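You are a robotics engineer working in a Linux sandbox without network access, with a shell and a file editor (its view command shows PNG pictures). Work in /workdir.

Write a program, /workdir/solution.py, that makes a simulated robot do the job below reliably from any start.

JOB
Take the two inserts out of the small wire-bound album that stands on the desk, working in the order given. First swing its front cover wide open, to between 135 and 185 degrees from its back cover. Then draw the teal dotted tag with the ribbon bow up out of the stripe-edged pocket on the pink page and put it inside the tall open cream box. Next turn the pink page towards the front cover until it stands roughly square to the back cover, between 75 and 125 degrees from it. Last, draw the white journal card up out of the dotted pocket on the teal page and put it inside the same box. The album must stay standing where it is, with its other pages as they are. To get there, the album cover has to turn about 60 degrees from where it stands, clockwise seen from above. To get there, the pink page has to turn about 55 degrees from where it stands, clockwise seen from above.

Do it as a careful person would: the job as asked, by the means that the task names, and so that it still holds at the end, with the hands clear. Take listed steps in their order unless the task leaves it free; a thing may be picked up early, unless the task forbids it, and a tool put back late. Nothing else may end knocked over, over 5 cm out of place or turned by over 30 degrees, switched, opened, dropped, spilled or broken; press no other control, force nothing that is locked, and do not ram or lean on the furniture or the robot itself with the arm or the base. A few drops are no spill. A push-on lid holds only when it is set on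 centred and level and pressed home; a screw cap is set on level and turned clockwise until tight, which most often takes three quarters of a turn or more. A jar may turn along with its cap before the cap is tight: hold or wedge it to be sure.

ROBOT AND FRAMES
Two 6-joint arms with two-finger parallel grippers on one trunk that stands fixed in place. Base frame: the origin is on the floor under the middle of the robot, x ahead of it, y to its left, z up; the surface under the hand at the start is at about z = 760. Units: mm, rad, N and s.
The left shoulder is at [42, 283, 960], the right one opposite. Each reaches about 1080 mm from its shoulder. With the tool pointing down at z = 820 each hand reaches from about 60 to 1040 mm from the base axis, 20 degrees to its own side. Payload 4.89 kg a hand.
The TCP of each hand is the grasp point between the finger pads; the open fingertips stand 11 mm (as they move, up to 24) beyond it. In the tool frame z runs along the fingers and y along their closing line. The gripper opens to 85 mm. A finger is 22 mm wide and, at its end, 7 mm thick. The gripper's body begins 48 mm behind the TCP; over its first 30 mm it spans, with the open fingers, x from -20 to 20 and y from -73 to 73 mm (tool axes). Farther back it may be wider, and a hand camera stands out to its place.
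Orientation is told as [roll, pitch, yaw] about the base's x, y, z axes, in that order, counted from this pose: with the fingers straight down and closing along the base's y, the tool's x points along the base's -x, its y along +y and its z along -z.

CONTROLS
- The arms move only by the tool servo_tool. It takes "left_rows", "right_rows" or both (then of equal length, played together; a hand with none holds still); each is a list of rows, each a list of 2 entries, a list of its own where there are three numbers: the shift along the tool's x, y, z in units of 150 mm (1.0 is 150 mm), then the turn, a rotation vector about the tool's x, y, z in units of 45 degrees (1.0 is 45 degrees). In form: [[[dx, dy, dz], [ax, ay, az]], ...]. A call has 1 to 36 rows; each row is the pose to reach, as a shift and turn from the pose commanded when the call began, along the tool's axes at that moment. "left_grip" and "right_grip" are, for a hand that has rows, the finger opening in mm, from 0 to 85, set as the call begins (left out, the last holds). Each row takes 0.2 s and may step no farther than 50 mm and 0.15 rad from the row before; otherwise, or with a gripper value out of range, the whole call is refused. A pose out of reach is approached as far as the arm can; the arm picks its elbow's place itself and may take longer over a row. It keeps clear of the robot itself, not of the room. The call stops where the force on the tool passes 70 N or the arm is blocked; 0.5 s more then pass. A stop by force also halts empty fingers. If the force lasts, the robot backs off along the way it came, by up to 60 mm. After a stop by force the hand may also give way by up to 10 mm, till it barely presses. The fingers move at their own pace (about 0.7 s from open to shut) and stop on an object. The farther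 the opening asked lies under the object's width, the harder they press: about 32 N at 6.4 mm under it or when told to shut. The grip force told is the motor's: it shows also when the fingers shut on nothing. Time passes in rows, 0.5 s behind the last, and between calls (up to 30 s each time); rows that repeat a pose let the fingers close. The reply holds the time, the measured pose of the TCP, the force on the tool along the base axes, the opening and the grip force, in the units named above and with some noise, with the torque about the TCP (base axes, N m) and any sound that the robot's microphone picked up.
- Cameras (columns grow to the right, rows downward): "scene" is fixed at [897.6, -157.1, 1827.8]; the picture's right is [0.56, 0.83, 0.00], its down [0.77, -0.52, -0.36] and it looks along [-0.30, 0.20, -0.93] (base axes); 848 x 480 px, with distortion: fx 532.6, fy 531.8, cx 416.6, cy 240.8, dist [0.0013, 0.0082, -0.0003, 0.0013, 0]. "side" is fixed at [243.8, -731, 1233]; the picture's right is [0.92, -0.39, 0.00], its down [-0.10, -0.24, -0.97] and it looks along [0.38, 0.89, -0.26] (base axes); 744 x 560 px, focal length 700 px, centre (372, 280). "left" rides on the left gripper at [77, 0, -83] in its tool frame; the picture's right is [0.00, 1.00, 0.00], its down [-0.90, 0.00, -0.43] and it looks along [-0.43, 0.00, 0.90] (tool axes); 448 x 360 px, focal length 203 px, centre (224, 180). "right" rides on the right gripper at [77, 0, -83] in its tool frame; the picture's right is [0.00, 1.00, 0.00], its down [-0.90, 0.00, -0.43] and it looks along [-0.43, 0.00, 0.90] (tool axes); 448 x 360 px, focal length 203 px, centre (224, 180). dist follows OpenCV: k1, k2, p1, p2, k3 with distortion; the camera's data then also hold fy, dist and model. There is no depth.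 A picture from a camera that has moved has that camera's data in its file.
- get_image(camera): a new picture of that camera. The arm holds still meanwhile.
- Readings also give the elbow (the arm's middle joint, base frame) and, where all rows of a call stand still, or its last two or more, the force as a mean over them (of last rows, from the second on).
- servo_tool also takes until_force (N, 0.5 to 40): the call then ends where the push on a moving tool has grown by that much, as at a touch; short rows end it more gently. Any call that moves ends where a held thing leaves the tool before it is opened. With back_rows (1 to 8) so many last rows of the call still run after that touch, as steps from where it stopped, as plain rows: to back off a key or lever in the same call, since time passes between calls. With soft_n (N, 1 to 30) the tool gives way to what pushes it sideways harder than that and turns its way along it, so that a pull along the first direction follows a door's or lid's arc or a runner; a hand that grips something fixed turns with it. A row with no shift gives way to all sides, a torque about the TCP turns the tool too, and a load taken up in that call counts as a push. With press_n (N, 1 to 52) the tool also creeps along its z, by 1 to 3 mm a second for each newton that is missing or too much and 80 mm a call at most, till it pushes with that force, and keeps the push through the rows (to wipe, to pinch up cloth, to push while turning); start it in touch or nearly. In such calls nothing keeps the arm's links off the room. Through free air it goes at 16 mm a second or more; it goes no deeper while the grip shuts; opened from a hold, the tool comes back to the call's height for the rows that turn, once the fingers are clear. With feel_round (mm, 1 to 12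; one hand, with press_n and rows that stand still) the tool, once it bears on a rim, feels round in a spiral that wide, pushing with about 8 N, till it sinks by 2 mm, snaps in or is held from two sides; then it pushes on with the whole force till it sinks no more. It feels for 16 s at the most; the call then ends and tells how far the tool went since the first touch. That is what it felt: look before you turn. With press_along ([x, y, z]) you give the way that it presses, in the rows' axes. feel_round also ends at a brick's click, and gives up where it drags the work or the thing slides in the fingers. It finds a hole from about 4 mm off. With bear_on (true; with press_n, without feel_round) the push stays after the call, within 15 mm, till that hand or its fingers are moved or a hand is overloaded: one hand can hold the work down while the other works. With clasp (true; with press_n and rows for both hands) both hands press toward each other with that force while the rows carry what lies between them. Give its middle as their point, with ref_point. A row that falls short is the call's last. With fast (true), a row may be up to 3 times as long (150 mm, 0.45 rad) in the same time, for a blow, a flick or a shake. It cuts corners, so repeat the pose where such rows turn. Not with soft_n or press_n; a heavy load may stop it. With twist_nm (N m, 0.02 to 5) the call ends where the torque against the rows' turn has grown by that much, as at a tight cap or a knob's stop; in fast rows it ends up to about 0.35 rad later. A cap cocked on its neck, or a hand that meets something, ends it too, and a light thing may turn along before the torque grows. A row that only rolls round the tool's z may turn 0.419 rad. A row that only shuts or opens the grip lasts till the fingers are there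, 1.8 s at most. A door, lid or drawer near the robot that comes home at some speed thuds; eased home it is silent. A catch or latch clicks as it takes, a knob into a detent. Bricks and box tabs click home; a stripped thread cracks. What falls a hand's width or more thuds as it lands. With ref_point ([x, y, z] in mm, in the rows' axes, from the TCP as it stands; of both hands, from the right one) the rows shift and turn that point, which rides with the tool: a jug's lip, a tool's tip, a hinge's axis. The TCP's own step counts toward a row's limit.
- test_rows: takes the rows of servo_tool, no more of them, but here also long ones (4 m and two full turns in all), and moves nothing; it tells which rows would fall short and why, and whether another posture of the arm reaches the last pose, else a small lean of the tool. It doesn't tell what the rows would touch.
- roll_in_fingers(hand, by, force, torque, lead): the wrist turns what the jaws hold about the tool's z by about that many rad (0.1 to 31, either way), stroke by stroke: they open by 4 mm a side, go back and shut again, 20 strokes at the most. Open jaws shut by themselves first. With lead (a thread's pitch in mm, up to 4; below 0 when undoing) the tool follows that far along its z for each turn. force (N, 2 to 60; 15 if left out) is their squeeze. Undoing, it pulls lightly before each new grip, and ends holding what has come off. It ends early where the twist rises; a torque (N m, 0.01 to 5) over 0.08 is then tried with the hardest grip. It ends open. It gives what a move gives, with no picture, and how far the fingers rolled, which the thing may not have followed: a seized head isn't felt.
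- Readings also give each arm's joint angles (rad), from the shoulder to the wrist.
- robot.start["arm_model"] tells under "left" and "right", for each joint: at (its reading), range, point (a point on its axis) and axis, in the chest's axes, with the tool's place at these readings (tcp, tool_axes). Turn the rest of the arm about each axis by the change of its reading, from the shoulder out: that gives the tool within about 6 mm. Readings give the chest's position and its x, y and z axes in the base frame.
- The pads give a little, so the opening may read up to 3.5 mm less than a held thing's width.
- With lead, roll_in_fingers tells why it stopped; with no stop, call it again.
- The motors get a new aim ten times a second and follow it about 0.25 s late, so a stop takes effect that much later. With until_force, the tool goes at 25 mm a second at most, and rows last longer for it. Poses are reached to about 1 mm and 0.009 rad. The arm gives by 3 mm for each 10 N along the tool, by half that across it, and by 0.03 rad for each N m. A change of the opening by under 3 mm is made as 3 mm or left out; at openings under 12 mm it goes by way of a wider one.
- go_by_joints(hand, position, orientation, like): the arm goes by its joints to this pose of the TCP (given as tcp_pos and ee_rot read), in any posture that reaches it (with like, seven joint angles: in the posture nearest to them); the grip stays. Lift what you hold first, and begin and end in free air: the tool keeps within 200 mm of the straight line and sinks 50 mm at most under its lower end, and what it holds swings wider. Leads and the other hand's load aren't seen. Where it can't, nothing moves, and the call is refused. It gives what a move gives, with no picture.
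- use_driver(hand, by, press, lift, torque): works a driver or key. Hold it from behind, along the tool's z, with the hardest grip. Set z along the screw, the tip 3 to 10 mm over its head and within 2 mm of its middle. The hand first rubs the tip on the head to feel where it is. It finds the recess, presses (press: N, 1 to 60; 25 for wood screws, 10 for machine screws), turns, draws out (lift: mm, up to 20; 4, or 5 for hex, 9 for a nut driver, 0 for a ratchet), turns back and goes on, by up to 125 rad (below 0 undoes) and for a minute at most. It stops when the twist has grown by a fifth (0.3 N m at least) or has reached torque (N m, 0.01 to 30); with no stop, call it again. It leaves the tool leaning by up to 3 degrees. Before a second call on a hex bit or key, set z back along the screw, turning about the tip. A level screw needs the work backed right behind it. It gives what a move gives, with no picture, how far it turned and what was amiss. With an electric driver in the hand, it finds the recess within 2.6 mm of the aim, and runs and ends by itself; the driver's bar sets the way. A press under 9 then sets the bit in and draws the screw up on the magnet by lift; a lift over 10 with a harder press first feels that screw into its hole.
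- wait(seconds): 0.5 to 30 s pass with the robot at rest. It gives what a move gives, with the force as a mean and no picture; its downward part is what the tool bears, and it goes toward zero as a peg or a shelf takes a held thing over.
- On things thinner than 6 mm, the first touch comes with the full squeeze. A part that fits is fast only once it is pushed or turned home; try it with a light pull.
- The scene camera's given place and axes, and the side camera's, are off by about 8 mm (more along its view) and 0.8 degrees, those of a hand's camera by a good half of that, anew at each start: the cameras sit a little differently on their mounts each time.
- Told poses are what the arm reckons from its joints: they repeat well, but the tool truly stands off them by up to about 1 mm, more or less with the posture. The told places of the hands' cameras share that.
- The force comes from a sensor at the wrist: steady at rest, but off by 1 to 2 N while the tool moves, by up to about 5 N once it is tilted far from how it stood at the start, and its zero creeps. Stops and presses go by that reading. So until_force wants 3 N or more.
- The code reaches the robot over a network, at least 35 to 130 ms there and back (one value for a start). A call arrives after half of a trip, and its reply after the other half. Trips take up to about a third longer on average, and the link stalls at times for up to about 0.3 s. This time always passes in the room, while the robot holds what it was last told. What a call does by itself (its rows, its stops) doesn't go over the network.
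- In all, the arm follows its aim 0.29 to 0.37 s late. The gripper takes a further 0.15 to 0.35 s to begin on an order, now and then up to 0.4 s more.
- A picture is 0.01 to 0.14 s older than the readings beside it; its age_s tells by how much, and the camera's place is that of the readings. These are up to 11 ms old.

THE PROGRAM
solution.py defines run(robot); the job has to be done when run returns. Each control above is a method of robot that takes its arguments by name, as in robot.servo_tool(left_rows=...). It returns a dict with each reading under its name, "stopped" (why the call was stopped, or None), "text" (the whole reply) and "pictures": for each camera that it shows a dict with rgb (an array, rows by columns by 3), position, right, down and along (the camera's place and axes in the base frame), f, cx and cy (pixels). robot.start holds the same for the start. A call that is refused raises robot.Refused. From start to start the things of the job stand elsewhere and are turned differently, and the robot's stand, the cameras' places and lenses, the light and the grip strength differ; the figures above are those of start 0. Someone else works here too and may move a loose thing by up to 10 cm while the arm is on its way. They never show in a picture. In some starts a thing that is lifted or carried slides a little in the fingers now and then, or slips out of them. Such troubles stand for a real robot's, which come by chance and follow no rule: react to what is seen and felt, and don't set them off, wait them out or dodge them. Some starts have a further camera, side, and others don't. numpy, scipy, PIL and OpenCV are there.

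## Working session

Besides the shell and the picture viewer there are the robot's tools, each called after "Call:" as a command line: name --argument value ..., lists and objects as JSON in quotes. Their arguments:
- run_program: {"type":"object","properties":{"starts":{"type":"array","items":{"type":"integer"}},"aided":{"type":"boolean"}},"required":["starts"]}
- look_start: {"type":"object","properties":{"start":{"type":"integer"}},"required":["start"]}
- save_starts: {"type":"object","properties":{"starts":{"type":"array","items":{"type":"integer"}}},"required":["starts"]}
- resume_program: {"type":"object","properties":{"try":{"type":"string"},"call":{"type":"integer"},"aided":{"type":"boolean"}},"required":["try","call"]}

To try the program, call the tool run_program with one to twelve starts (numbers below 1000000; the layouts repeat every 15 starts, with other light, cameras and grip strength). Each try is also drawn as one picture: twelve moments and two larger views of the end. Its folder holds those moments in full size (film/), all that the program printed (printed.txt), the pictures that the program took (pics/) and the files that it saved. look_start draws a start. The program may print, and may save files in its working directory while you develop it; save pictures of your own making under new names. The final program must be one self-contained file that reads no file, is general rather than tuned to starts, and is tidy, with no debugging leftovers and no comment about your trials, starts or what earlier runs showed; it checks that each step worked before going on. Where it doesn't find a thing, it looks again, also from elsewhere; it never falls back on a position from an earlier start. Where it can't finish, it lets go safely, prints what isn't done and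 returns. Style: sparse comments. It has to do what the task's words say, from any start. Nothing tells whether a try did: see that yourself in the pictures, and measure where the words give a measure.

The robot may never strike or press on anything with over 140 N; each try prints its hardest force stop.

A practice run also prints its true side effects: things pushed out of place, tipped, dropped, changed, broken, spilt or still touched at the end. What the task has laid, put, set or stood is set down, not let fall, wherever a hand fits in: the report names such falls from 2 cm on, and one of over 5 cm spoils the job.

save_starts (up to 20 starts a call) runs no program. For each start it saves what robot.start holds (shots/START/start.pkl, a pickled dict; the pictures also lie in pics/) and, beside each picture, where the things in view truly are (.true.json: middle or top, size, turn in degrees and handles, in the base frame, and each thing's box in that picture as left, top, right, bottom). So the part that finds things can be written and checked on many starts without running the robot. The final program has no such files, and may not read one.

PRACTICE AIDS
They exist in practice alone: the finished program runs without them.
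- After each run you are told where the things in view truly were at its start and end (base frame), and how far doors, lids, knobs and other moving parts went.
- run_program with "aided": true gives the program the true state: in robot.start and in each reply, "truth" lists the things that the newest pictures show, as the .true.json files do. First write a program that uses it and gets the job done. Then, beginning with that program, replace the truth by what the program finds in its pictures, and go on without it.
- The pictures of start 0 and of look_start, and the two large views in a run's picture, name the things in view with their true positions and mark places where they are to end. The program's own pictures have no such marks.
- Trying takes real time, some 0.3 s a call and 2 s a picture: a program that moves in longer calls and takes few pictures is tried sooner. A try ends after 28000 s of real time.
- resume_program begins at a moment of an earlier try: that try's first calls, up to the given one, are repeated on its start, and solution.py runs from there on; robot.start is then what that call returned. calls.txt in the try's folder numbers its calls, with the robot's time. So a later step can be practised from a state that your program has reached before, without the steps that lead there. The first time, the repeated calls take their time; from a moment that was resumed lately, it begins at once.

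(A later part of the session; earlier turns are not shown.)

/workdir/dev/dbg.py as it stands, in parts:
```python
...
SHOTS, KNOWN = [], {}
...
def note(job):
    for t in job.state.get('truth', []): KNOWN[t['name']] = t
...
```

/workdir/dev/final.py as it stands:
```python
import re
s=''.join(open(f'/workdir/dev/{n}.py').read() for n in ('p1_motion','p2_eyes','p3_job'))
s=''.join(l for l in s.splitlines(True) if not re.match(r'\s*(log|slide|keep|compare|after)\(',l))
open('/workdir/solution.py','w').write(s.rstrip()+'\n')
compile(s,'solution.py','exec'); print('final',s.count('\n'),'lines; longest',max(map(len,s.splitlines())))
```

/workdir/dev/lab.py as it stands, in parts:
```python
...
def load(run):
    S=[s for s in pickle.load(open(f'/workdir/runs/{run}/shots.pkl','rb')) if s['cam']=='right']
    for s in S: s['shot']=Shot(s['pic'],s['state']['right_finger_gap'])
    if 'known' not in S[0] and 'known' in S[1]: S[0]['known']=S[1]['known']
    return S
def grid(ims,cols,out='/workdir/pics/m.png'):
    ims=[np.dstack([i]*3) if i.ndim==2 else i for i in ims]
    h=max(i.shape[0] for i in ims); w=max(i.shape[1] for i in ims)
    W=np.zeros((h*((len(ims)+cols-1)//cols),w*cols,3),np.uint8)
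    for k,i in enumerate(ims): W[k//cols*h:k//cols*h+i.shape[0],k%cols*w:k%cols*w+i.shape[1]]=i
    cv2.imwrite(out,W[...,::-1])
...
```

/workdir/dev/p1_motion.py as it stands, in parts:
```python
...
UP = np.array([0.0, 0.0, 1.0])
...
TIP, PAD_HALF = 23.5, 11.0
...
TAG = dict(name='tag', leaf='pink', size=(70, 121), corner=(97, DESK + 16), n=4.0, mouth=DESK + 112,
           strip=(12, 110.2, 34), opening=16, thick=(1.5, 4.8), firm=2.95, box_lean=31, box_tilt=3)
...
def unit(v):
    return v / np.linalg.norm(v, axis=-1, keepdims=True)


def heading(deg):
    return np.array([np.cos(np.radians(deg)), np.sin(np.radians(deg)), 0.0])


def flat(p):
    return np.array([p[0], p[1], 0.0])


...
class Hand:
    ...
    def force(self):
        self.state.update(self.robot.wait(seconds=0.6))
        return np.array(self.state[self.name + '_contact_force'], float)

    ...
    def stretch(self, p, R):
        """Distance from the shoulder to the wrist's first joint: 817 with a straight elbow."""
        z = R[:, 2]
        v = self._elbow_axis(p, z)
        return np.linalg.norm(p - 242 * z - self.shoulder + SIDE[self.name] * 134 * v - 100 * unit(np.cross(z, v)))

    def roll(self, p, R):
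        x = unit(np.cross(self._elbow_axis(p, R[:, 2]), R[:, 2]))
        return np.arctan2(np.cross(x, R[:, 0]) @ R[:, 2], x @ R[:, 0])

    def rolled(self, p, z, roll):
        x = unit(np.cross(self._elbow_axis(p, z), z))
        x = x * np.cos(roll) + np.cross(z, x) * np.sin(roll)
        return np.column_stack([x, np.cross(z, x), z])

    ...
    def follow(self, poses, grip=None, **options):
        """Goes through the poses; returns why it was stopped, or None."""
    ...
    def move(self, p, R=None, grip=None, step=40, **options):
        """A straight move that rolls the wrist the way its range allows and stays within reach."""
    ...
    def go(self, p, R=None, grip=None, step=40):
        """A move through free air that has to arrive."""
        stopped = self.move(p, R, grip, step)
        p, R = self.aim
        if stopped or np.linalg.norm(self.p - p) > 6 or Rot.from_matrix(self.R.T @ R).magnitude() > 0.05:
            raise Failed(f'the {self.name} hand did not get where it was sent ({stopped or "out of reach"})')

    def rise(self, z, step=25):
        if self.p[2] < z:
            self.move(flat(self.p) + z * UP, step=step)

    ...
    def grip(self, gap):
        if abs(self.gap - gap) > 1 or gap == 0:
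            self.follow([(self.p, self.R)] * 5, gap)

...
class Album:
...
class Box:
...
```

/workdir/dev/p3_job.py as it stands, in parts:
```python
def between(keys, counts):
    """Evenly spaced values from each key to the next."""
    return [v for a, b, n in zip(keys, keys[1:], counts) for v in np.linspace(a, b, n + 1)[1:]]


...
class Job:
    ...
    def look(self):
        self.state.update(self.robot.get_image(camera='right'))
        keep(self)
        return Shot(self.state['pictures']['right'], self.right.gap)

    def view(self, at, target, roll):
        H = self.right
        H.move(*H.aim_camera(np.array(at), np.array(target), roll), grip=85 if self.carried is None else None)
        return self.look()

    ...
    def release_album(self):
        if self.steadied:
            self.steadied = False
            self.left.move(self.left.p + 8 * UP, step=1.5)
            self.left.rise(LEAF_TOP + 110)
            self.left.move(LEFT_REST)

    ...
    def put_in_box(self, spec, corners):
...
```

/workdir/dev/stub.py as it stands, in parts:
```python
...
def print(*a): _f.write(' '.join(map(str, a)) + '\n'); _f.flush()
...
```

```bash
cd /workdir && python - <<'E'
import pickle,numpy as np
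S=pickle.load(open('runs/037_start61/shots.pkl','rb'))
for s in S[-2:]: print(s['tag'],s['state']['right_tcp_pos'],s['state']['right_ee_rot'], s['state']['t'])
for t in S[-1]['known'].values(): print({k:v for k,v in t.items() if k not in ('box',)})
E
cat > /tmp/tail.py <<'E'

def run(robot):
    job = Job(robot); H = job.right
    import pickle
    S = pickle.load(open('/workdir/runs/037_start61/shots.pkl','rb'))[-1]['state']
    p1 = np.array(S['right_tcp_pos']); R1 = Rot.from_euler('xyz', S['right_ee_rot']).as_matrix() @ np.diag([-1.0, 1, -1])
    p0, R0 = H.p, H.R
    d = Rot.from_matrix(R0.T @ R1).as_rotvec()
    for k in np.linspace(0, 1, 25)[1:]:
        s = H.move(p0 + (p1 - p0) * k, R0 @ Rot.from_rotvec(d * k).as_matrix(), step=8)
        t = [t for t in job.state.get('truth', []) if t['name'] == 'dotted tag']
        print(round(k, 2), job.state['t'], H.p, H.gap, t and ((np.array(t[0]['centre']) - H.p) @ H.R).round(0), s)
        if H.gap < 1: break
E
cat dev/p1_motion.py dev/p2_eyes.py dev/p3_job.py dev/dbg.py /tmp/tail.py > solution.py
```

```text
measure_album14 [911.9, -47.2, 995.5] [-0.028, 0.63, -1.741] 70.3
measure_box15 [679.8, -93.6, 1116.2] [-0.171, 0.32, -0.174] 95.2
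{'name': 'album cover', 'centre': [863.0, 209.0, 822.0], 'handles': [[801.0, 279.0, 865.0]], 'moves': 'turns', 'axis': [0.0, 0.0, -1.0], 'pivot': [927.0, 130.0, 822.0], 'now': 148.6, 'shut_open': [0.0, 194.0]}
{'name': 'dotted tag', 'centre': [746.0, -32.0, 762.0], 'size': [70.0, 3.0, 129.0], 'yaw': -22.0, 'tilt': 90, 'foot_top_z': [760.0, 763.0]}
{'name': 'photo box', 'centre': [504.0, -192.0, 848.0], 'size': [210.0, 140.0, 176.0], 'yaw': 113.0, 'tilt': 0, 'foot_top_z': [760.0, 936.0]}
{'name': 'pink page', 'centre': [872.0, 57.0, 820.0], 'handles': [[816.0, -23.0, 866.0]], 'moves': 'turns', 'axis': [0.0, 0.0, -1.0], 'pivot': [927.0, 130.0, 822.0], 'now': 46.7, 'shut_open': [0.0, 186.0]}
{'name': 'journal card', 'centre': [937.0, 1.0, 848.0], 'size': [78.0, 1.0, 84.0], 'yaw': -86.0, 'tilt': 0, 'foot_top_z': [806.0, 890.0]}
{'name': 'teal page', 'centre': [937.0, 32.0, 823.0], 'handles': [[943.0, -59.0, 837.0]], 'moves': 'turns', 'axis': [0.0, 0.0, -1.0], 'pivot': [927.0, 130.0, 822.0], 'now': 6.6, 'shut_open': [0.0, 182.0]}
{'name': 'gold dotted page', 'centre': [946.0, 34.0, 826.0], 'handles': [[958.0, -57.0, 809.0]], 'moves': 'turns', 'axis': [0.0, 0.0, -1.0], 'pivot': [927.0, 130.0, 822.0], 'now': 3.0, 'shut_open': [0.0, 178.0]}
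{'name': 'scrapbook album', 'centre': [944.0, 38.0, 822.0], 'size': [204.0, 55.0, 125.0], 'yaw': -90.0, 'tilt': 0, 'foot_top_z': [760.0, 885.0]}
{'name': 'scrapbook layout', 'centre': [1055.0, -85.0, 913.0], 'size': [305.0, 13.0, 305.0], 'yaw': -90.0, 'tilt': 4, 'foot_top_z': [760.0, 1065.0]}
{'name': 'pencil', 'centre': [1150.0, 80.0, 1194.0], 'size': [172.0, 8.0, 8.0], 'yaw': -84.0, 'tilt': 0, 'foot_top_z': [1190.0, 1198.0]}
{'name': 'glue stick', 'centre': [1160.0, -60.0, 1231.0], 'size': [25.0, 25.0, 82.0], 'yaw': -90.0, 'tilt': 0, 'foot_top_z': [1190.0, 1272.0]}
{'name': 'glue stick cap', 'centre': [1160.0, -60.0, 1271.0], 'size': [25.0, 25.0, 32.0], 'yaw': -90.0, 'tilt': 0, 'foot_top_z': [1255.0, 1287.0]}
{'name': 'clips drawer', 'centre': [1221.0, 11.0, 1009.0], 'handles': [[1074.0, 11.0, 1024.0]], 'moves': 'slides', 'axis': [-1.0, 0.0, 0.0], 'now': -0.0, 'shut_open': [0.0, 240.0]}
{'name': 'gold drawer', 'centre': [1221.0, 11.0, 1109.0], 'handles': [[1074.0, 11.0, 1125.0]], 'moves': 'slides', 'axis': [-1.0, 0.0, 0.0], 'now': 0.0, 'shut_open': [0.0, 240.0]}
{'name': 'marker cap', 'centre': [1199.0, 35.0, 1199.0], 'size': [18.0, 18.0, 43.0], 'yaw': 0.0, 'tilt': 90, 'foot_top_z': [1189.0, 1209.0]}
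{'name': 'lid', 'centre': [996.0, -340.0, 856.0], 'size': [25.0, 25.0, 15.0], 'yaw': -112.0, 'tilt': 0, 'foot_top_z': [848.0, 863.0]}
{'name': 'twine drawer', 'centre': [1221.0, 11.0, 908.0], 'handles': [[1074.0, 11.0, 924.0]], 'moves': 'slides', 'axis': [-1.0, 0.0, 0.0], 'now': 0.0, 'shut_open': [0.0, 240.0]}
{'name': 'metal table lamp', 'centre': [950.0, 434.0, 1081.0], 'size': [140.0, 140.0, 643.0], 'yaw': -90.0, 'tilt': 0, 'foot_top_z': [760.0, 1403.0]}
{'name': 'brads drawer', 'centre': [1221.0, -152.0, 1009.0], 'handles': [[1074.0, -152.0, 1024.0]], 'moves': 'slides', 'axis': [-1.0, 0.0, 0.0], 'now': -0.0, 'shut_open': [0.0, 240.0]}
{'name': 'lamp button', 'centre': [926.0, 393.0, 789.0], 'handles': [[926.0, 393.0, 795.0]], 'moves': 'slides', 'axis': [0.0, 0.0, -1.0], 'now': -0.0, 'shut_open': [0.0, 4.0]}
{'name': 'pearls drawer', 'centre': [1221.0, -152.0, 908.0], 'handles': [[1074.0, -152.0, 924.0]], 'moves': 'slides', 'axis': [-1.0, 0.0, 0.0], 'now': 0.0, 'shut_open': [0.0, 240.0]}
{'name': 'white paint bottle', 'centre': [996.0, -340.0, 810.0], 'size': [34.0, 34.0, 100.0], 'yaw': -112.0, 'tilt': 0, 'foot_top_z': [760.0, 860.0]}
{'name': 'purple drawer', 'centre': [1221.0, 173.0, 908.0], 'handles': [[1074.0, 173.0, 924.0]], 'moves': 'slides', 'axis': [-1.0, 0.0, 0.0], 'now': 0.0, 'shut_open': [0.0, 240.0]}
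{'name': 'white drawer', 'centre': [1221.0, 173.0, 808.0], 'handles': [[1074.0, 173.0, 823.0]], 'moves': 'slides', 'axis': [-1.0, 0.0, 0.0], 'now': 0.0, 'shut_open': [0.0, 240.0]}
{'name': 'yellow drawer', 'centre': [1221.0, 173.0, 1009.0], 'handles': [[1074.0, 173.0, 1024.0]], 'moves': 'slides', 'axis': [-1.0, 0.0, 0.0], 'now': 0.0, 'shut_open': [0.0, 240.0]}
{'name': 'tickets drawer', 'centre': [1221.0, 11.0, 808.0], 'handles': [[1074.0, 11.0, 823.0]], 'moves': 'slides', 'axis': [-1.0, 0.0, 0.0], 'now': 0.0, 'shut_open': [0.0, 240.0]}
```

Call:
resume_program --try "037_start61" --call 53 --aided true

```text
start 61: the program ran to its end; ended at 110 s after 18 calls; force stops 0; side effects: album is still touched; album gold is still touched; album teal is still touched; picture: runs/042_start61/film.png
truly, at the start (base frame, mm): album cover middle [826.0, 135.0, 822.0], turned to 100.0 degrees (shut 0.0, open 194.0); dotted tag middle [890.0, 81.0, 840.0], turned -125.0 degrees; photo box middle [504.0, -192.0, 848.0], turned 113.0 degrees; pink page middle [875.0, 56.0, 820.0], turned to 45.0 degrees (shut 0.0, open 186.0); journal card middle [937.0, 1.0, 848.0], turned -86.0 degrees
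truly, at the end (base frame, mm): album cover middle [863.0, 209.0, 822.0], turned to 148.6 degrees (shut 0.0, open 194.0); dotted tag middle [754.0, -72.0, 832.0], turned -34.0 degrees; photo box middle [504.0, -192.0, 848.0], turned 113.0 degrees; pink page middle [872.0, 57.0, 820.0], turned to 46.7 degrees (shut 0.0, open 186.0); journal card middle [937.0, 1.0, 848.0], turned -86.0 degrees; scrapbook album middle [944.0, 38.0, 823.0], turned -90.0 degrees; gold dotted page middle [946.0, 34.0, 826.0], turned to 2.9 degrees (shut 0.0, open 178.0); teal page middle [937.0, 32.0, 823.0], turned to 6.6 degrees (shut 0.0, open 182.0); scrapbook layout middle [1055.0, -85.0, 913.0], turned -90.0 degrees; purple drawer middle [1221.0, 173.0, 908.0], slid to 0.0 (shut 0.0, open 240.0); lamp button middle [926.0, 393.0, 789.0], slid to -0.0 (shut 0.0, open 4.0); twine drawer middle [1221.0, 11.0, 908.0], slid to 0.0 (shut 0.0, open 240.0); white drawer middle [1221.0, 173.0, 808.0], slid to 0.0 (shut 0.0, open 240.0); yellow drawer middle [1221.0, 173.0, 1009.0], slid to 0.0 (shut 0.0, open 240.0); tickets drawer middle [1221.0, 11.0, 808.0], slid to 0.0 (shut 0.0, open 240.0); clips drawer middle [1221.0, 11.0, 1009.0], slid to -0.0 (shut 0.0, open 240.0)
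truly, parts that move: album cover turns from 0 (shut) to 194 (open) degrees: 100 at the start, 100 to 148.6 on the way, 148.6 at the end; pink page turns from 0 (shut) to 186 (open) degrees: 45 at the start, 45 to 46.8 on the way, 46.7 at the end; teal page turns from 0 (shut) to 182 (open) degrees: 6.8 at the start, 6.6 to 6.8 on the way, 6.6 at the end; gold dotted page turns from 0 (shut) to 178 (open) degrees: 3.2 at the start, 2.9 to 3.2 on the way, 2.9 at the end; clips drawer slides from 0 (shut) to 240 (open) mm: -0 at the start, -0 to -0 on the way, -0 at the end; gold drawer slides from 0 (shut) to 240 (open) mm: 0 at the start, 0 to 0 on the way, 0 at the end; twine drawer slides from 0 (shut) to 240 (open) mm: 0 at the start, 0 to 0 on the way, 0 at the end; brads drawer slides from 0 (shut) to 240 (open) mm: -0 at the start, -0 to -0 on the way, -0 at the end
0.04 91.9 [ 865.    51.4 1120.5] 3.6 [-18.  -0.  75.] None
0.08 93.1 [ 857.3   45.8 1120. ] 3.6 [-17.  -1.  75.] None
0.12 94.2 [ 848.8   39.8 1119. ] 3.6 [-17.  -1.  75.] None
0.17 95.3 [ 841.   33. 1120.] 3.6 [-18.  -0.  75.] None
0.21 96.3 [ 832.8   25.9 1119.2] 3.6 [-18.  -1.  75.] None
0.25 97.4 [ 824.6   20.5 1119.4] 3.6 [-18.   0.  75.] None
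0.29 98.5 [ 816.6   14.5 1118.3] 3.6 [-17.  -1.  75.] None
0.33 99.6 [ 809.     7.8 1119.1] 3.6 [-18.  -1.  75.] None
0.38 100.7 [8.0020e+02 6.0000e-01 1.1187e+03] 3.6 [-18.  -0.  75.] None
0.42 101.7 [ 792.7   -4.5 1118.1] 3.6 [-17.  -1.  75.] None
0.46 103.1 [ 784.2  -11.5 1118.6] 3.6 [-17.  -0.  75.] None
0.5 104.3 [ 777.2  -18.  1118.5] 3.6 [-18.  -1.  75.] None
0.54 105.3 [ 768.   -23.  1117.3] 3.6 [-18.  -0.  75.] None
0.58 106.4 [ 757.4  -32.4 1118.1] 3.6 [-18.  -0.  75.] None
0.62 107.3 [ 748.5  -39.1 1117. ] 3.6 [-17.  -0.  75.] None
0.67 108.2 [ 738.3  -46.1 1117.1] 3.6 [-18.  -0.  75.] None
0.71 109.2 [ 730.5  -52.9 1118.4] 3.6 [-17.   0.  75.] None
0.75 110.0 [ 723.2  -58.3 1117.8] 0.0 [-118.   20.  264.] None
```

View /workdir/start0/pics/000_scene.png

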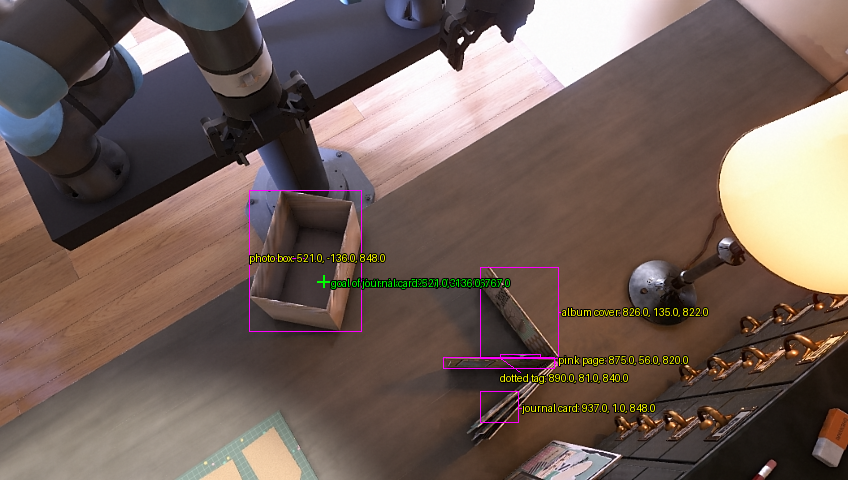

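```bash
cd /workdir && python dev/final.py; ls runs/038_start61 runs/039_start61 runs/039_start61/pics; cat runs/039_start61/printed.txt | head -30; tail -50 runs/039_start61/solution.py; ls shots; python - <<'E'
import json,glob
for d in sorted(glob.glob('shots/*'),key=lambda s:int(s.split('/')[-1]))[:15]:
    T={}
    for f in glob.glob(d+'/pics/*.true.json')+glob.glob(d+'/*.true.json'):
        j=json.load(open(f))
        for t in (j if isinstance(j,list) else j.get('things',[])): T[t['name']]=t
    print(d, T.get('photo box',{}).get('centre'), T.get('photo box',{}).get('yaw'), T.get('album cover',{}).get('pivot'), [(n,t['centre']) for n,t in T.items() if t.get('foot_top_z',[0])[0]<765 and t['centre'][0]<900 and n not in('photo box','scrapbook album')])
E
```

```text
final 837 lines; longest 129
runs/038_start61:
calls.txt
film
film.png
log.txt
pics
printed.txt
solution.py

runs/039_start61:
calls.txt
film
film.png
log.txt
pics
printed.txt
shots.pkl
solution.py

runs/039_start61/pics:
071_right.json
071_right.png
079_right.json
079_right.png
081_right.json
081_right.png
083_right.json
083_right.png
085_right.json
085_right.png
088_right.json
088_right.png
094_right.json
094_right.png
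100_right.json
100_right.png
102_right.json
102_right.png
stopped in row 21 (right hand): the force on the tool changed by as much as was asked; the commanded pose now lies on the row's line, as far along as the tool got [ 0.31530828 -0.47636374 -1.06997106] [-0.1  0.2 -0.1]
70.0 [-0.7  0.2  3.6] 17.5
None 70.0 18.7
{'name': 'dotted tag', 'centre': [746.0, -33.0, 812.0], 'size': [70.0, 3.0, 129.0], 'yaw': -22.0, 'tilt': 104, 'foot_top_z': [794.0, 830.0]}
None 69.6
{'name': 'dotted tag', 'centre': [743.0, -39.0, 906.0], 'size': [70.0, 3.0, 129.0], 'yaw': -21.0, 'tilt': 119, 'foot_top_z': [873.0, 939.0]}
    note(job)
    st = [f.function for f in inspect.stack()[2:6] if f.function not in ('view', 'view_album', '<listcomp>')]
    SHOTS.append(dict(cam='right', tag=st[0] + str(len(SHOTS)), pic=job.state['pictures']['right'], known=dict(KNOWN), state={k: v for k, v in job.state.items() if k != 'pictures'}))
def compare(job, what='album'):
    note(job); k = KNOWN
    if what == 'box':
        t = k.get('photo box')
        if t: log('   boxerr', (job.box.centre[:2] - t['centre'][:2]).round(1), round((job.box.yaw - t['yaw'] + 90) % 180 - 90, 1), 'at', t['centre'])
    elif job.album:
        A = job.album
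        log('   album t', job.state['t'], A.pivot[:2].round(1), round(A.headings['back'], 1), np.round([A.angle(l) for l in A.headings][1:], 1))
        if 'album cover' in k and 'pink page' in k:
            a = dict(cover=k['album cover']['now'], pink=k['pink page']['now'], teal=k.get('teal page', dict(now=6.8))['now'], back=0)
            T = Album(flat(k['album cover']['pivot']), {n: 280.2 - v for n, v in a.items()})
            e = [(A.point(A.headings[l], s, 0, 0) - T.point(T.headings[l], s, 0, 0)) @ heading(T.headings[l] - 90) for l, s in (('pink', 85), ('teal', 158))]
            log('   alberr', (A.pivot - T.pivot)[:2].round(1), np.array([A.headings[l] - T.headings[l] for l in a]).round(1), 'lat', np.round(e, 1))
def after(job):
    job.look(); log('   after', [(t['name'], t['centre'], t['tilt']) for t in job.state.get('truth', []) if t['name'] in ('dotted tag', 'journal card', 'photo box')])
_run = run
def run(robot):
    for t in robot.start.get('truth', []): KNOWN[t['name']] = t
    try: _run(robot)
    finally: pickle.dump(SHOTS, open('shots.pkl', 'wb'))
_follow = Hand.follow
def follow(self, poses, grip=None, **o):
    s = _follow(self, poses, grip, **o)
    if s and 'changed by' not in s and 'left the tool' not in s:
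        log('STOP', self.name, [f.function for f in inspect.stack()[1:4]], self.state['t'], self.p, self.state[self.name + '_contact_force'], s[:150])
    return s
Hand.follow = follow
def run(robot):
    J = Job(robot); J.mount = np.zeros(6); J.steadied = True
    J.album = Album(np.array([927., 130, 0]), dict(back=280.4, gold=277, teal=273.5, pink=233.5, cover=131.3))
    J.box = Box(np.array([504., -192, 0]), 113)
    H = J.right
    J.release_album()
    for at in ((640, -150, 1090), (700, -60, 1080), (650, 50, 1100)):
        J.view(at, (746, -32, 760), 0.5)
    J.view((480, 0, 1120), (400, 0, 760), 0.5); J.view((480, 100, 1120), (400, 50, 760), 0.5)
    c, d = np.array([746., -32, 760]), 248
    R = leaning(d, 15)
    tip = lambda t: c + 30 * heading(d) - t * R[:, 2] + PAD_HALF * R[:, 0]
    H.go(tip(14) + 220 * UP, R, grip=80); H.go(tip(14) + 25 * UP, R)
    print(H.move(tip(14) - 8 * UP, R, step=1.5, until_force=3), H.p - tip(14), H.force())
    J.look()
    H.move(H.p + 1.5 * UP)
    H.grip(67); print(H.gap, H.force(), J.state['right_gripper_force'])
    print(H.move(H.p + 60 * UP, step=5), H.gap, J.state['right_gripper_force']); J.look(); print(KNOWN['dotted tag'])
    print(H.move(H.p + 100 * UP, leaning(d, 0)), H.gap); J.look(); print(KNOWN['dotted tag'])
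    pickle.dump(SHOTS, open('shots.pkl', 'wb'))
0
1
10
11
12
13
14
2
3
4
5
6
7
8
9
shots/0 [521.0, -136.0, 848.0] 136.0 [928.0, 130.0, 822.0] [('album cover', [826.0, 135.0, 822.0]), ('pink page', [875.0, 56.0, 820.0])]
shots/1 [504.0, -192.0, 848.0] 113.0 [928.0, 130.0, 822.0] [('album cover', [826.0, 135.0, 822.0]), ('pink page', [875.0, 56.0, 820.0])]
shots/2 [518.0, -291.0, 848.0] 124.0 [928.0, 130.0, 822.0] [('album cover', [826.0, 135.0, 822.0]), ('pink page', [875.0, 55.0, 820.0])]
shots/3 [626.0, -67.0, 848.0] 155.0 [878.0, 130.0, 822.0] [('album cover', [776.0, 135.0, 822.0]), ('pink page', [825.0, 55.0, 820.0])]
shots/4 [582.0, -358.0, 848.0] 38.0 [928.0, 80.0, 822.0] [('album cover', [826.0, 85.0, 822.0]), ('pink page', [875.0, 5.0, 820.0])]
shots/5 [521.0, -288.0, 848.0] 85.0 [928.0, 130.0, 822.0] [('album cover', [826.0, 135.0, 822.0]), ('pink page', [875.0, 56.0, 820.0])]
shots/6 [574.0, -240.0, 848.0] -4.0 [928.0, 180.0, 822.0] [('album cover', [826.0, 185.0, 822.0]), ('pink page', [875.0, 105.0, 820.0])]
shots/7 [461.0, -75.0, 848.0] 89.0 [878.0, 130.0, 822.0] [('album cover', [776.0, 135.0, 822.0]), ('pink page', [825.0, 56.0, 820.0])]
shots/8 [640.0, -17.0, 848.0] -49.0 [878.0, 180.0, 822.0] [('album cover', [776.0, 185.0, 822.0]), ('pink page', [825.0, 106.0, 820.0])]
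shots/9 [534.0, -546.0, 848.0] 120.0 [878.0, 80.0, 822.0] [('album cover', [776.0, 85.0, 822.0]), ('pink page', [825.0, 5.0, 820.0])]
shots/10 [557.0, -216.0, 848.0] 68.0 [978.0, 130.0, 822.0] [('album cover', [876.0, 135.0, 822.0])]
shots/11 [566.0, -188.0, 848.0] 115.0 [928.0, 130.0, 822.0] [('album cover', [826.0, 135.0, 822.0]), ('pink page', [875.0, 56.0, 820.0])]
shots/12 [520.0, -195.0, 848.0] 138.0 [928.0, 130.0, 822.0] [('album cover', [826.0, 135.0, 822.0]), ('pink page', [875.0, 56.0, 820.0])]
shots/13 [563.0, -116.0, 848.0] 82.0 [978.0, 130.0, 822.0] [('album cover', [876.0, 135.0, 822.0])]
shots/14 [540.0, -432.0, 848.0] 95.0 [978.0, 130.0, 822.0] [('album cover', [876.0, 135.0, 822.0])]
```

```bash
cd /workdir && python - <<'E'
exec(open('dev/lab.py').read())
S=load('039_start61')
ims=[s['pic']['rgb'] for s in S[:6]]
grid([cv2.resize(i,None,fx=1.2,fy=1.2) for i in ims],3)
E
```

```text
(no output)
```

View /workdir/pics/m.png

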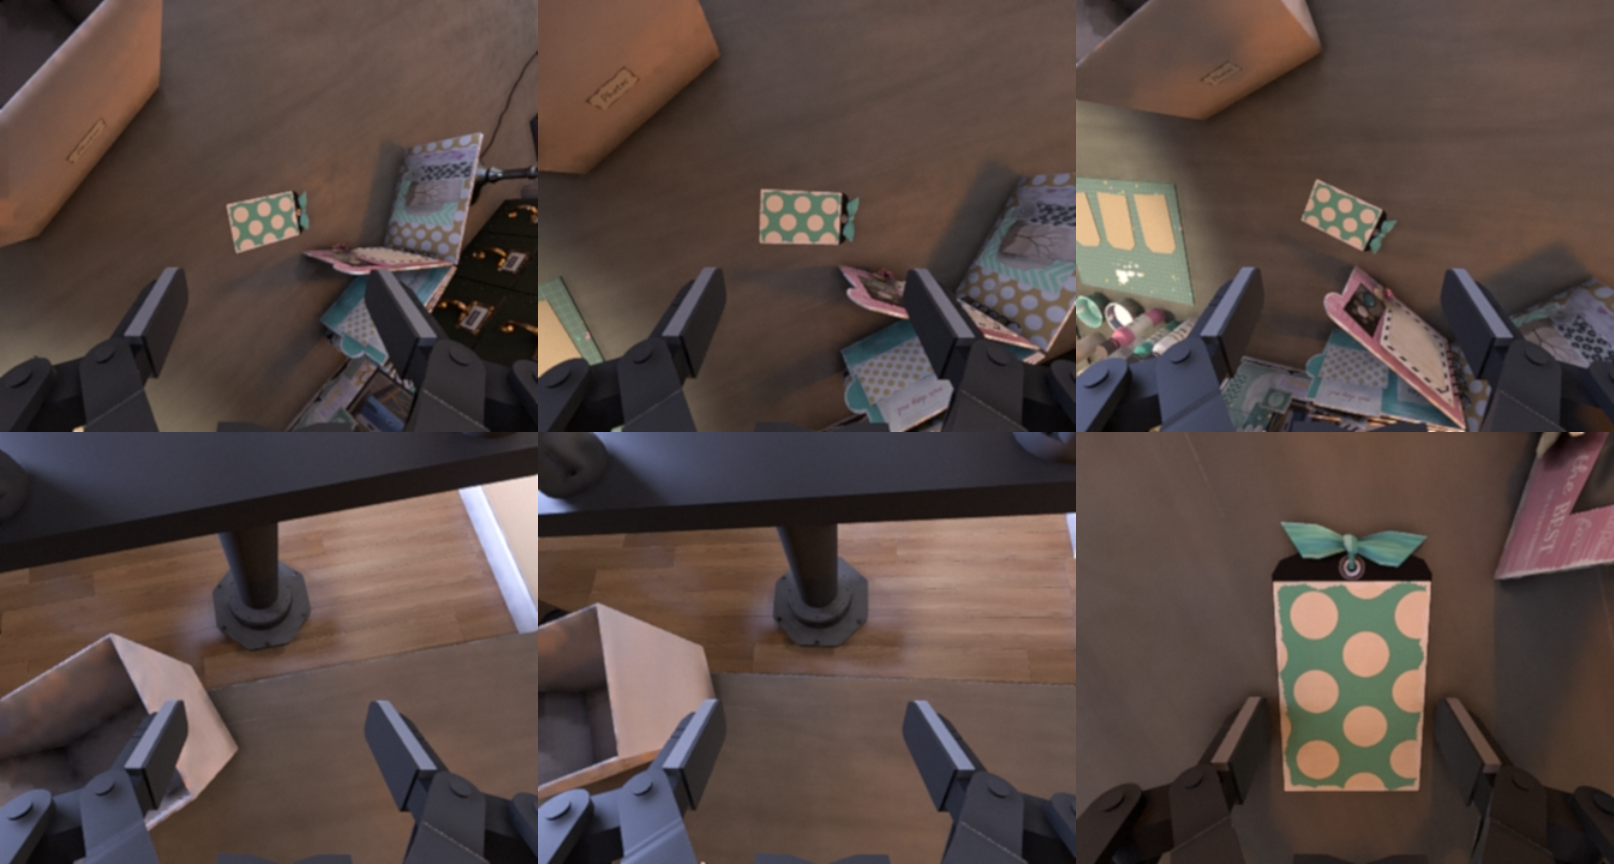

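```bash
cd /workdir && cat > /tmp/tail.py <<'E'

def run(robot):
    J = Job(robot); J.mount = np.zeros(6); J.steadied = True
    J.album = Album(np.array([927., 130, 0]), dict(back=280.4, gold=277, teal=273.5, pink=233.5, cover=131.3))
    J.box = Box(np.array([504., -192, 0]), 113)
    H = J.right
    J.release_album()
    J.left.move(np.array([400., 620, 1150]))
    def tag():
        J.look(); t = KNOWN['dotted tag']; print('   tag', t['centre'], t['yaw'], t['tilt'], 'hand', H.p, H.gap); return t
    J.view((700, -60, 1080), (746, -32, 760), 0.5)
    c = np.array([746., -32, 760]) + 9.5 * heading(248)
    R = H.rolled(c, -UP, 0.5)
    p = c + (TIP + 3) * UP
    H.go(p + 200 * UP, R, grip=20); H.go(p + 15 * UP, R)
    print(H.move(p - 8 * UP, R, step=1.5, until_force=3), H.p - p, H.force())
    goal = np.array([398 + 12., 130, H.p[2]])
    p0 = H.p
    print(H.follow([(p0, R)] * 4 + [(q, R) for q in between((p0, goal), [30])], press_n=5), H.p, H.force())
    H.rise(900, step=10)
    J.view((420, 130, 1000), (400, 130, 760), 0.5); t = tag()
    J.view((500, 200, 1040), (400, 130, 760), 1.5)
    J.view((340, 60, 1040), (400, 130, 760), 0)
    z = heading(-60); x = heading(-150); R = np.column_stack([x, np.cross(z, x), z])
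    rect = Box(flat(t['centre']) + 9.5 * heading(t['yaw'] - 90), t['yaw'] + 90)
    pad = np.array([a * x + b * z for a in range(-11, 12, 2) for b in range(-10, 24, 2)])
    def overlap(p): return (np.abs((p + pad - rect.centre) @ rect.axes) < (55, 35)).all(1).sum()
    p = max((np.array([398 - 5 - pad[:, 0].max(), y, 0]) for y in range(40, 240, 2)), key=overlap) + 763 * UP
    print('pinch', p, overlap(p) * 4, 'stretch', H.stretch(p, R), H.roll(p, R))
    try:
        H.go(p - 50 * z + 230 * UP, R, grip=24); print(J.state['right_elbow'], J.state['right_joint angles'])
        H.go(p - 50 * z, R, step=15); print(J.state['right_elbow'], J.state['right_joint angles']); tag()
        print(H.move(p, R, step=4, until_force=3), H.p - p); tag()
        H.grip(0); print(H.force()); tag()
        H.rise(1000); t = tag()
        corners = (rect.centre + 761.5 * UP + np.array([[a * 55, b * 35] for a in (-1, 1) for b in (-1, 1)]) @ rect.axes.T - p) @ R
        print(corners.round())
        H.go(np.array([430, 100, 1120.]), H.rolled(np.array([430, 100, 1120.]), -UP, 1)); tag()
        J.put_in_box(TAG, corners); tag()
    except Failed as e: print('failed', e)
    pickle.dump(SHOTS, open('shots.pkl', 'wb'))
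E
cat dev/p1_motion.py dev/p2_eyes.py dev/p3_job.py dev/dbg.py /tmp/tail.py > solution.py
```

```text
(no output)
```

Call:
resume_program --try "037_start61" --call 55 --aided true

```text
start 61: the program ran to its end; ended at 145 s after 22 calls; force stops 0; side effects: none; picture: runs/043_start61/film.png
truly, at the start (base frame, mm): album cover middle [826.0, 135.0, 822.0], turned to 100.0 degrees (shut 0.0, open 194.0); dotted tag middle [890.0, 81.0, 840.0], turned -125.0 degrees; photo box middle [504.0, -192.0, 848.0], turned 113.0 degrees; pink page middle [875.0, 56.0, 820.0], turned to 45.0 degrees (shut 0.0, open 186.0); journal card middle [937.0, 1.0, 848.0], turned -86.0 degrees
truly, at the end (base frame, mm): album cover middle [863.0, 209.0, 822.0], turned to 148.6 degrees (shut 0.0, open 194.0); dotted tag middle [627.0, 25.0, 762.0], turned -27.0 degrees; photo box middle [504.0, -192.0, 848.0], turned 113.0 degrees; pink page middle [872.0, 57.0, 820.0], turned to 46.7 degrees (shut 0.0, open 186.0); journal card middle [937.0, 1.0, 848.0], turned -86.0 degrees
truly, parts that move: album cover turns from 0 (shut) to 194 (open) degrees: 100 at the start, 100 to 148.6 on the way, 148.6 at the end; pink page turns from 0 (shut) to 186 (open) degrees: 45 at the start, 45 to 46.7 on the way, 46.7 at the end; gold dotted page turns from 0 (shut) to 178 (open) degrees: 3 at the start, 3 to 3 on the way, 3 at the end; teal page turns from 0 (shut) to 182 (open) degrees: 6.6 at the start, 6.6 to 6.6 on the way, 6.6 at the end; purple drawer slides from 0 (shut) to 240 (open) mm: 0 at the start, 0 to 0 on the way, 0 at the end; twine drawer slides from 0 (shut) to 240 (open) mm: 0 at the start, 0 to 0 on the way, 0 at the end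; white drawer slides from 0 (shut) to 240 (open) mm: 0 at the start, 0 to 0 on the way, 0 at the end; yellow drawer slides from 0 (shut) to 240 (open) mm: 0 at the start, 0 to 0 on the way, 0 at the end
stopped in row 13 (right hand): the force on the tool changed by as much as was asked; the commanded pose now lies on the row's line, as far along as the tool got [-0.24123736  0.20824662 -0.9       ] [-0.6  0.3 -0.1]
None [410.5 130.  782. ] [-0.9  0.6 -0.8]
   tag [627.0, 25.0, 762.0] -27.0 90 hand [444.5 132.9 889.5] 85.2
pinch [372.47372056  40.         763.        ] 0 stretch 690.2536356753454 1.5707963267948966
failed the right hand did not get where it was sent (out of reach)
```

```bash
cd /workdir && cat runs/043_start61/calls.txt | tail -24 | tr '\n' ';'; cat > /tmp/tail.py <<'E'

def run(robot):
    J = Job(robot); J.mount = np.zeros(6); J.steadied = True
    J.album = Album(np.array([927., 130, 0]), dict(back=280.4, gold=277, teal=273.5, pink=233.5, cover=131.3))
    J.box = Box(np.array([504., -192, 0]), 113)
    H = J.right
    J.release_album()
    J.left.move(np.array([400., 620, 1150]))
    def tag():
        note(J); t = KNOWN['dotted tag']; print('   tag', t['centre'], t['yaw'], t['tilt'], 'hand', H.p, H.gap, J.state['right_contact_force']); return t
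    J.view((700, -60, 1080), (746, -32, 760), 0.5)
    c = np.array([746., -32, 760]) + 9.5 * heading(248)
    R = H.rolled(c, -UP, 0.5)
    p = c + (TIP + 3) * UP
    H.go(p + 200 * UP, R, grip=20); H.go(p + 15 * UP, R)
    print(H.move(p - 8 * UP, R, step=1.5, until_force=3), H.p - p, H.force()); J.look(); tag()
    d = heading(155)
    for n, step in ((5, 4), (5, 12), (10, 4), (10, 12), (3, 4), (15, 6)):
        p0 = H.p
        H.follow([(p0, R)] * 6 + [(q, R) for q in between((p0, p0 + 48 * d), [48 // step])], press_n=n, bear_on=True)
        print(n, step, J.state['text'][:0]); tag()
    H.rise(1000, step=10)
    z = heading(-60); x = heading(-150); R = np.column_stack([x, np.cross(z, x), z])
    for y in (130,):
        p = np.array([372., y, 763]) - 50 * z
        H.move(np.array([400., 130, 1050]), H.rolled(np.array([400., 130, 1050]), -UP, 1.0)); print(J.state['right_elbow'], J.state['right_joint angles'])
        print(H.move(p + 230 * UP, R, grip=24), H.p, H.aim[0], Rot.from_matrix(H.R.T @ R).magnitude()); print(J.state['text'])
        print(H.move(p + 30 * UP, R, step=15), H.p, H.aim[0], Rot.from_matrix(H.R.T @ R).magnitude()); print(J.state['text'])
    pickle.dump(SHOTS, open('shots.pkl', 'wb'))
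E
cat dev/p1_motion.py dev/p2_eyes.py dev/p3_job.py dev/dbg.py /tmp/tail.py > solution.py
```

```text
54 95.2 s servo_tool;55 95.3 s get_image;56 97.2 s servo_tool;57 98.7 s servo_tool;58 106.7 s servo_tool;59 111.0 s servo_tool;60 113.2 s servo_tool;61 114.7 s servo_tool;62 114.8 s get_image;63 116.3 s servo_tool;64 118.0 s servo_tool;65 121.2 s servo_tool;66 122.4 s wait;67 129.9 s servo_tool;68 131.1 s wait;69 134.1 s servo_tool;70 136.0 s servo_tool;71 136.1 s get_image;72 136.2 s get_image;73 138.6 s servo_tool;74 138.7 s get_image;75 142.4 s servo_tool;76 142.5 s get_image;77 145.4 s servo_tool;
```

Call:
resume_program --try "037_start61" --call 55 --aided true

```text
start 61: the program ran to its end; ended at 155 s after 22 calls; force stops 0; side effects: none; picture: runs/044_start61/film.png
truly, at the start (base frame, mm): album cover middle [826.0, 135.0, 822.0], turned to 100.0 degrees (shut 0.0, open 194.0); dotted tag middle [890.0, 81.0, 840.0], turned -125.0 degrees; photo box middle [504.0, -192.0, 848.0], turned 113.0 degrees; pink page middle [875.0, 56.0, 820.0], turned to 45.0 degrees (shut 0.0, open 186.0); journal card middle [937.0, 1.0, 848.0], turned -86.0 degrees
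truly, at the end (base frame, mm): album cover middle [863.0, 209.0, 822.0], turned to 148.6 degrees (shut 0.0, open 194.0); dotted tag middle [525.0, 69.0, 762.0], turned -20.0 degrees; photo box middle [504.0, -192.0, 848.0], turned 113.0 degrees; pink page middle [872.0, 57.0, 820.0], turned to 46.7 degrees (shut 0.0, open 186.0); journal card middle [937.0, 1.0, 848.0], turned -86.0 degrees
truly, parts that move: album cover turns from 0 (shut) to 194 (open) degrees: 100 at the start, 100 to 148.6 on the way, 148.6 at the end; pink page turns from 0 (shut) to 186 (open) degrees: 45 at the start, 45 to 46.7 on the way, 46.7 at the end; gold dotted page turns from 0 (shut) to 178 (open) degrees: 3 at the start, 3 to 3 on the way, 3 at the end; teal page turns from 0 (shut) to 182 (open) degrees: 6.6 at the start, 6.6 to 6.6 on the way, 6.6 at the end; purple drawer slides from 0 (shut) to 240 (open) mm: 0 at the start, 0 to 0 on the way, 0 at the end; twine drawer slides from 0 (shut) to 240 (open) mm: 0 at the start, 0 to 0 on the way, 0 at the end; white drawer slides from 0 (shut) to 240 (open) mm: 0 at the start, 0 to 0 on the way, 0 at the end; yellow drawer slides from 0 (shut) to 240 (open) mm: 0 at the start, 0 to 0 on the way, 0 at the end
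, 762.0] -21.0 90 hand [655.7  -0.9 785.4] 20.0 [2.2, -0.7, 5.8]
10 4 
   tag [639.0, 17.0, 762.0] -20.0 90 hand [613.   18.9 785.2] 20.4 [3.3, -1.6, 9.2]
10 12 
   tag [600.0, 36.0, 762.0] -20.0 90 hand [569.   39.7 785.2] 20.4 [3.6, -0.8, 8.4]
3 4 
   tag [568.0, 49.0, 762.0] -20.0 90 hand [524.5  59.5 785.4] 20.0 [1.7, 0.2, 2.4]
15 6 
   tag [528.0, 69.0, 762.0] -20.0 90 hand [483.9  79.6 784.7] 20.8 [5.9, -3.3, 14.9]
[154.9, -310.0, 1360.0] [0.81, 0.347, 0.0, 1.4, 1.752, 1.574, 0.997]
None [ 369.8  154.7 1017.2] [343.95177285 166.99981708 993.        ] 0.795459913366591
t: 154.4
left_tcp_pos: [401.9, 619.4, 1150.3]
left_ee_rot: [0.609, 0.021, -2.737]
left_contact_force: [1.1, -1.1, -0.2]
left_ft_torque: [0.1, 0.1, -0.03]
left_finger_gap: 0.0
left_gripper_force: 25.3
left_joint angles: [-1.169, -0.173, 0.0, 1.712, 1.101, 1.131, 2.271]
left_elbow: [38.1, 350.1, 1378.9]
right_tcp_pos: [369.8, 154.7, 1017.2]
right_ee_rot: [-0.871, -0.38, 0.227]
right_contact_force: [1.1, -0.8, 2.4]
right_ft_torque: [0.32, 0.26, -0.09]
right_finger_gap: 24.0
right_gripper_force: 0.1
right_joint angles: [1.119, 0.752, 0.0, 0.941, 1.054, 2.3, 1.321]
right_elbow: [181.0, -156.1, 1270.0]
right hand out of reach, approached as far as the arm can: row 11 (row 11: the arm would meet the other arm; short by 3.0 mm and 0.087 rad)
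right joints allow a turn about the tool's z of: [1.745, -4.363]
chest position: [-0.1, 0.1, 959.9]
chest axes: [[1.0, 0.0001, 0.0], [-0.0001, 1.0, -0.0001], [0.0, 0.0001, 1.0]]
None [ 369.7  154.5 1017.2] [347.         173.30127019 793.        ] 0.79551240791431
t: 155.3
left_tcp_pos: [401.9, 619.2, 1150.3]
left_ee_rot: [0.609, 0.021, -2.737]
left_contact_force: [1.0, -0.9, -0.1]
left_ft_torque: [0.1, 0.09, -0.03]
left_finger_gap: 0.0
left_gripper_force: 24.7
left_joint angles: [-1.169, -0.171, 0.0, 1.71, 1.101, 1.131, 2.271]
left_elbow: [38.1, 350.1, 1378.9]
right_tcp_pos: [369.7, 154.5, 1017.2]
right_ee_rot: [-0.871, -0.379, 0.225]
right_contact_force: [1.0, -0.8, 2.0]
right_ft_torque: [0.27, 0.22, -0.08]
right_finger_gap: 24.0
right_gripper_force: 0.1
right_joint angles: [1.119, 0.754, 0.0, 0.941, 1.054, 2.299, 1.321]
right_elbow: [181.0, -156.1, 1270.0]
right hand out of reach, approached as far as the arm can: row 1 (row 1: the arm would meet the other arm; short by 13.0 mm and 0.035 rad)
right joints allow a turn about the tool's z of: [1.745, -4.363]
chest position: [-0.1, -0.0, 959.9]
chest axes: [[1.0, 0.0, 0.0], [0.0, 1.0, 0.0], [0.0, 0.0, 1.0]]
```

```bash
cd /workdir && head -8 runs/044_start61/printed.txt | cut -c1-200; cat > /tmp/tail.py <<'E'

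def run(robot):
    J = Job(robot); J.mount = np.zeros(6); J.steadied = True
    H = J.right
    J.release_album()
    H.move(np.array([450., 0, 1050]), H.rolled(np.array([450., 0, 1050]), -UP, 1.0))
    for park in ((500, 340, 1150), (450, 620, 1200), (200, 720, 1200)):
        park = np.array(park, float)
        J.left.move(park, J.left.rolled(park, -UP, 0)); print('park', J.left.p, J.state['left_elbow'])
        for hd in (-45, -60):
            z = heading(hd); x = heading(hd - 90); R = np.column_stack([x, np.cross(z, x), z])
            for ex in (348, 448):
                out = []
                for y in (0, 50, 100, 150):
                    p = np.array([ex - 26., y, 763])
                    res = ''
                    for top in (960,):
                        q = p - 45 * z
                        a = flat(q) + top * UP
                        poses = [(a, H.rolled(a, -UP, 1.57))] + [(a, H.rolled(a, unit(-UP * (1 - k) + z * k), 1.57)) for k in (.25, .5, .75)] + [(a, R), ((a + q) / 2, R), (q, R), (p, R), (p + 100 * UP, R)]
                        p0, R0 = H.p, H.R
                        rows = [[(R0.T @ (pp - p0) / 150).tolist(), (Rot.from_matrix(R0.T @ RR).as_rotvec() * 4 / np.pi).tolist()] for pp, RR in poses]
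                        try: t = robot.test_rows(right_rows=rows)['text']
                        except robot.Refused as e: t = 'REF ' + str(e)
                        import re
                        res += ','.join(a + b[:22] for a, b in re.findall(r'row (\d+): (?:the arm would )?([^;]*)', t)) or t[:30]
                    out.append(f'{y}:{res}')
                print(hd, ex, ' | '.join(out)[:260])
    print(t)
E
cat dev/p1_motion.py dev/p2_eyes.py dev/p3_job.py dev/dbg.py /tmp/tail.py > solution.py
```

```text
stopped in row 13 (right hand): the force on the tool changed by as much as was asked; the commanded pose now lies on the row's line, as far along as the tool got [ 0.45876264 -0.59175338 -0.7       ]
   tag [746.0, -32.0, 762.0] -22.0 90 hand [742.9 -41.4 785.8] 20.0 [0.2, -0.1, 0.2]
5 4 
   tag [710.0, -15.0, 762.0] -21.0 90 hand [699.  -20.9 785.3] 20.0 [1.5, 0.3, 4.9]
5 12 
   tag [680.0, -2.0, 762.0] -21.0 90 hand [655.7  -0.9 785.4] 20.0 [2.2, -0.7, 5.8]
10 4 
   tag [639.0, 17.0, 762.0] -20.0 90 hand [613.   18.9 785.2] 20.4 [3.3, -1.6, 9.2]
```

Call:
resume_program --try "037_start61" --call 55

```text
start 61: the program ran to its end; ended at 128 s after 56 calls; force stops 0; side effects: none; picture: runs/045_start61/film.png
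truly, at the start (base frame, mm): album cover middle [826.0, 135.0, 822.0], turned to 100.0 degrees (shut 0.0, open 194.0); dotted tag middle [890.0, 81.0, 840.0], turned -125.0 degrees; photo box middle [504.0, -192.0, 848.0], turned 113.0 degrees; pink page middle [875.0, 56.0, 820.0], turned to 45.0 degrees (shut 0.0, open 186.0); journal card middle [937.0, 1.0, 848.0], turned -86.0 degrees
truly, at the end (base frame, mm): album cover middle [863.0, 209.0, 822.0], turned to 148.6 degrees (shut 0.0, open 194.0); dotted tag middle [746.0, -32.0, 762.0], turned -22.0 degrees; photo box middle [504.0, -192.0, 848.0], turned 113.0 degrees; pink page middle [872.0, 57.0, 820.0], turned to 46.7 degrees (shut 0.0, open 186.0); journal card middle [937.0, 1.0, 848.0], turned -86.0 degrees
truly, parts that move: album cover turns from 0 (shut) to 194 (open) degrees: 100 at the start, 100 to 148.6 on the way, 148.6 at the end; pink page turns from 0 (shut) to 186 (open) degrees: 45 at the start, 45 to 46.7 on the way, 46.7 at the end; gold dotted page turns from 0 (shut) to 178 (open) degrees: 3 at the start, 3 to 3 on the way, 3 at the end; teal page turns from 0 (shut) to 182 (open) degrees: 6.6 at the start, 6.6 to 6.6 on the way, 6.6 at the end; purple drawer slides from 0 (shut) to 240 (open) mm: 0 at the start, 0 to 0 on the way, 0 at the end; twine drawer slides from 0 (shut) to 240 (open) mm: 0 at the start, 0 to 0 on the way, 0 at the end; white drawer slides from 0 (shut) to 240 (open) mm: 0 at the start, 0 to 0 on the way, 0 at the end; yellow drawer slides from 0 (shut) to 240 (open) mm: 0 at the start, 0 to 0 on the way, 0 at the end
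park [ 499.7  340.  1150.3] [-4.0, 404.9, 1380.1]
-45 348 0:4meet the other arm | 50:4meet the other arm | 100:4meet the other arm | 150:4meet the other arm
-45 448 0:7meet the robot's body | 50:6meet the other arm | 100:7meet the robot's body | 150:5meet the robot's body
-60 348 0:4meet the other arm | 50:5meet the other arm | 100:5meet the other arm | 150:5meet the other arm
-60 448 0:every row is in reach | 50:every row is in reach | 100:5meet the robot's body | 150:5joint 3 at its end (1 
park [ 448.4  620.2 1200.2] [14.1, 364.1, 1378.8]
-45 348 0:4meet the other arm | 50:3meet the other arm | 100:3meet the other arm | 150:2meet the other arm
-45 448 0:5meet the other arm | 50:4meet the other arm | 100:4meet the other arm | 150:4meet the other arm
-60 348 0:4meet the other arm | 50:3meet the other arm | 100:3meet the other arm | 150:2meet the other arm
-60 448 0:5meet the other arm | 50:5meet the other arm | 100:5meet the robot's body | 150:5joint 3 at its end (1 
park [ 200.5  719.3 1200.2] [62.9, 243.0, 1346.1]
-45 348 0:7meet the robot's body | 50:7meet the robot's body | 100:2meet the other arm | 150:2meet the other arm
-45 448 0:7meet the robot's body | 50:5meet the other arm | 100:4meet the other arm | 150:3meet the other arm
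-60 348 0:5meet the other arm | 50:3meet the other arm | 100:2meet the other arm | 150:2meet the other arm
-60 448 0:every row is in reach | 50:4meet the other arm | 100:4meet the other arm | 150:4meet the other arm
right hand would fall short: row 4, 5, 6, 7, 8, 9 (row 4: the arm would meet the other arm; short by 0.0 mm and 0.541 rad; no clear posture reaches the last pose from here; it does with the tool turned by [-0.314, -0.192, 0.367] rad about the base axes)
```

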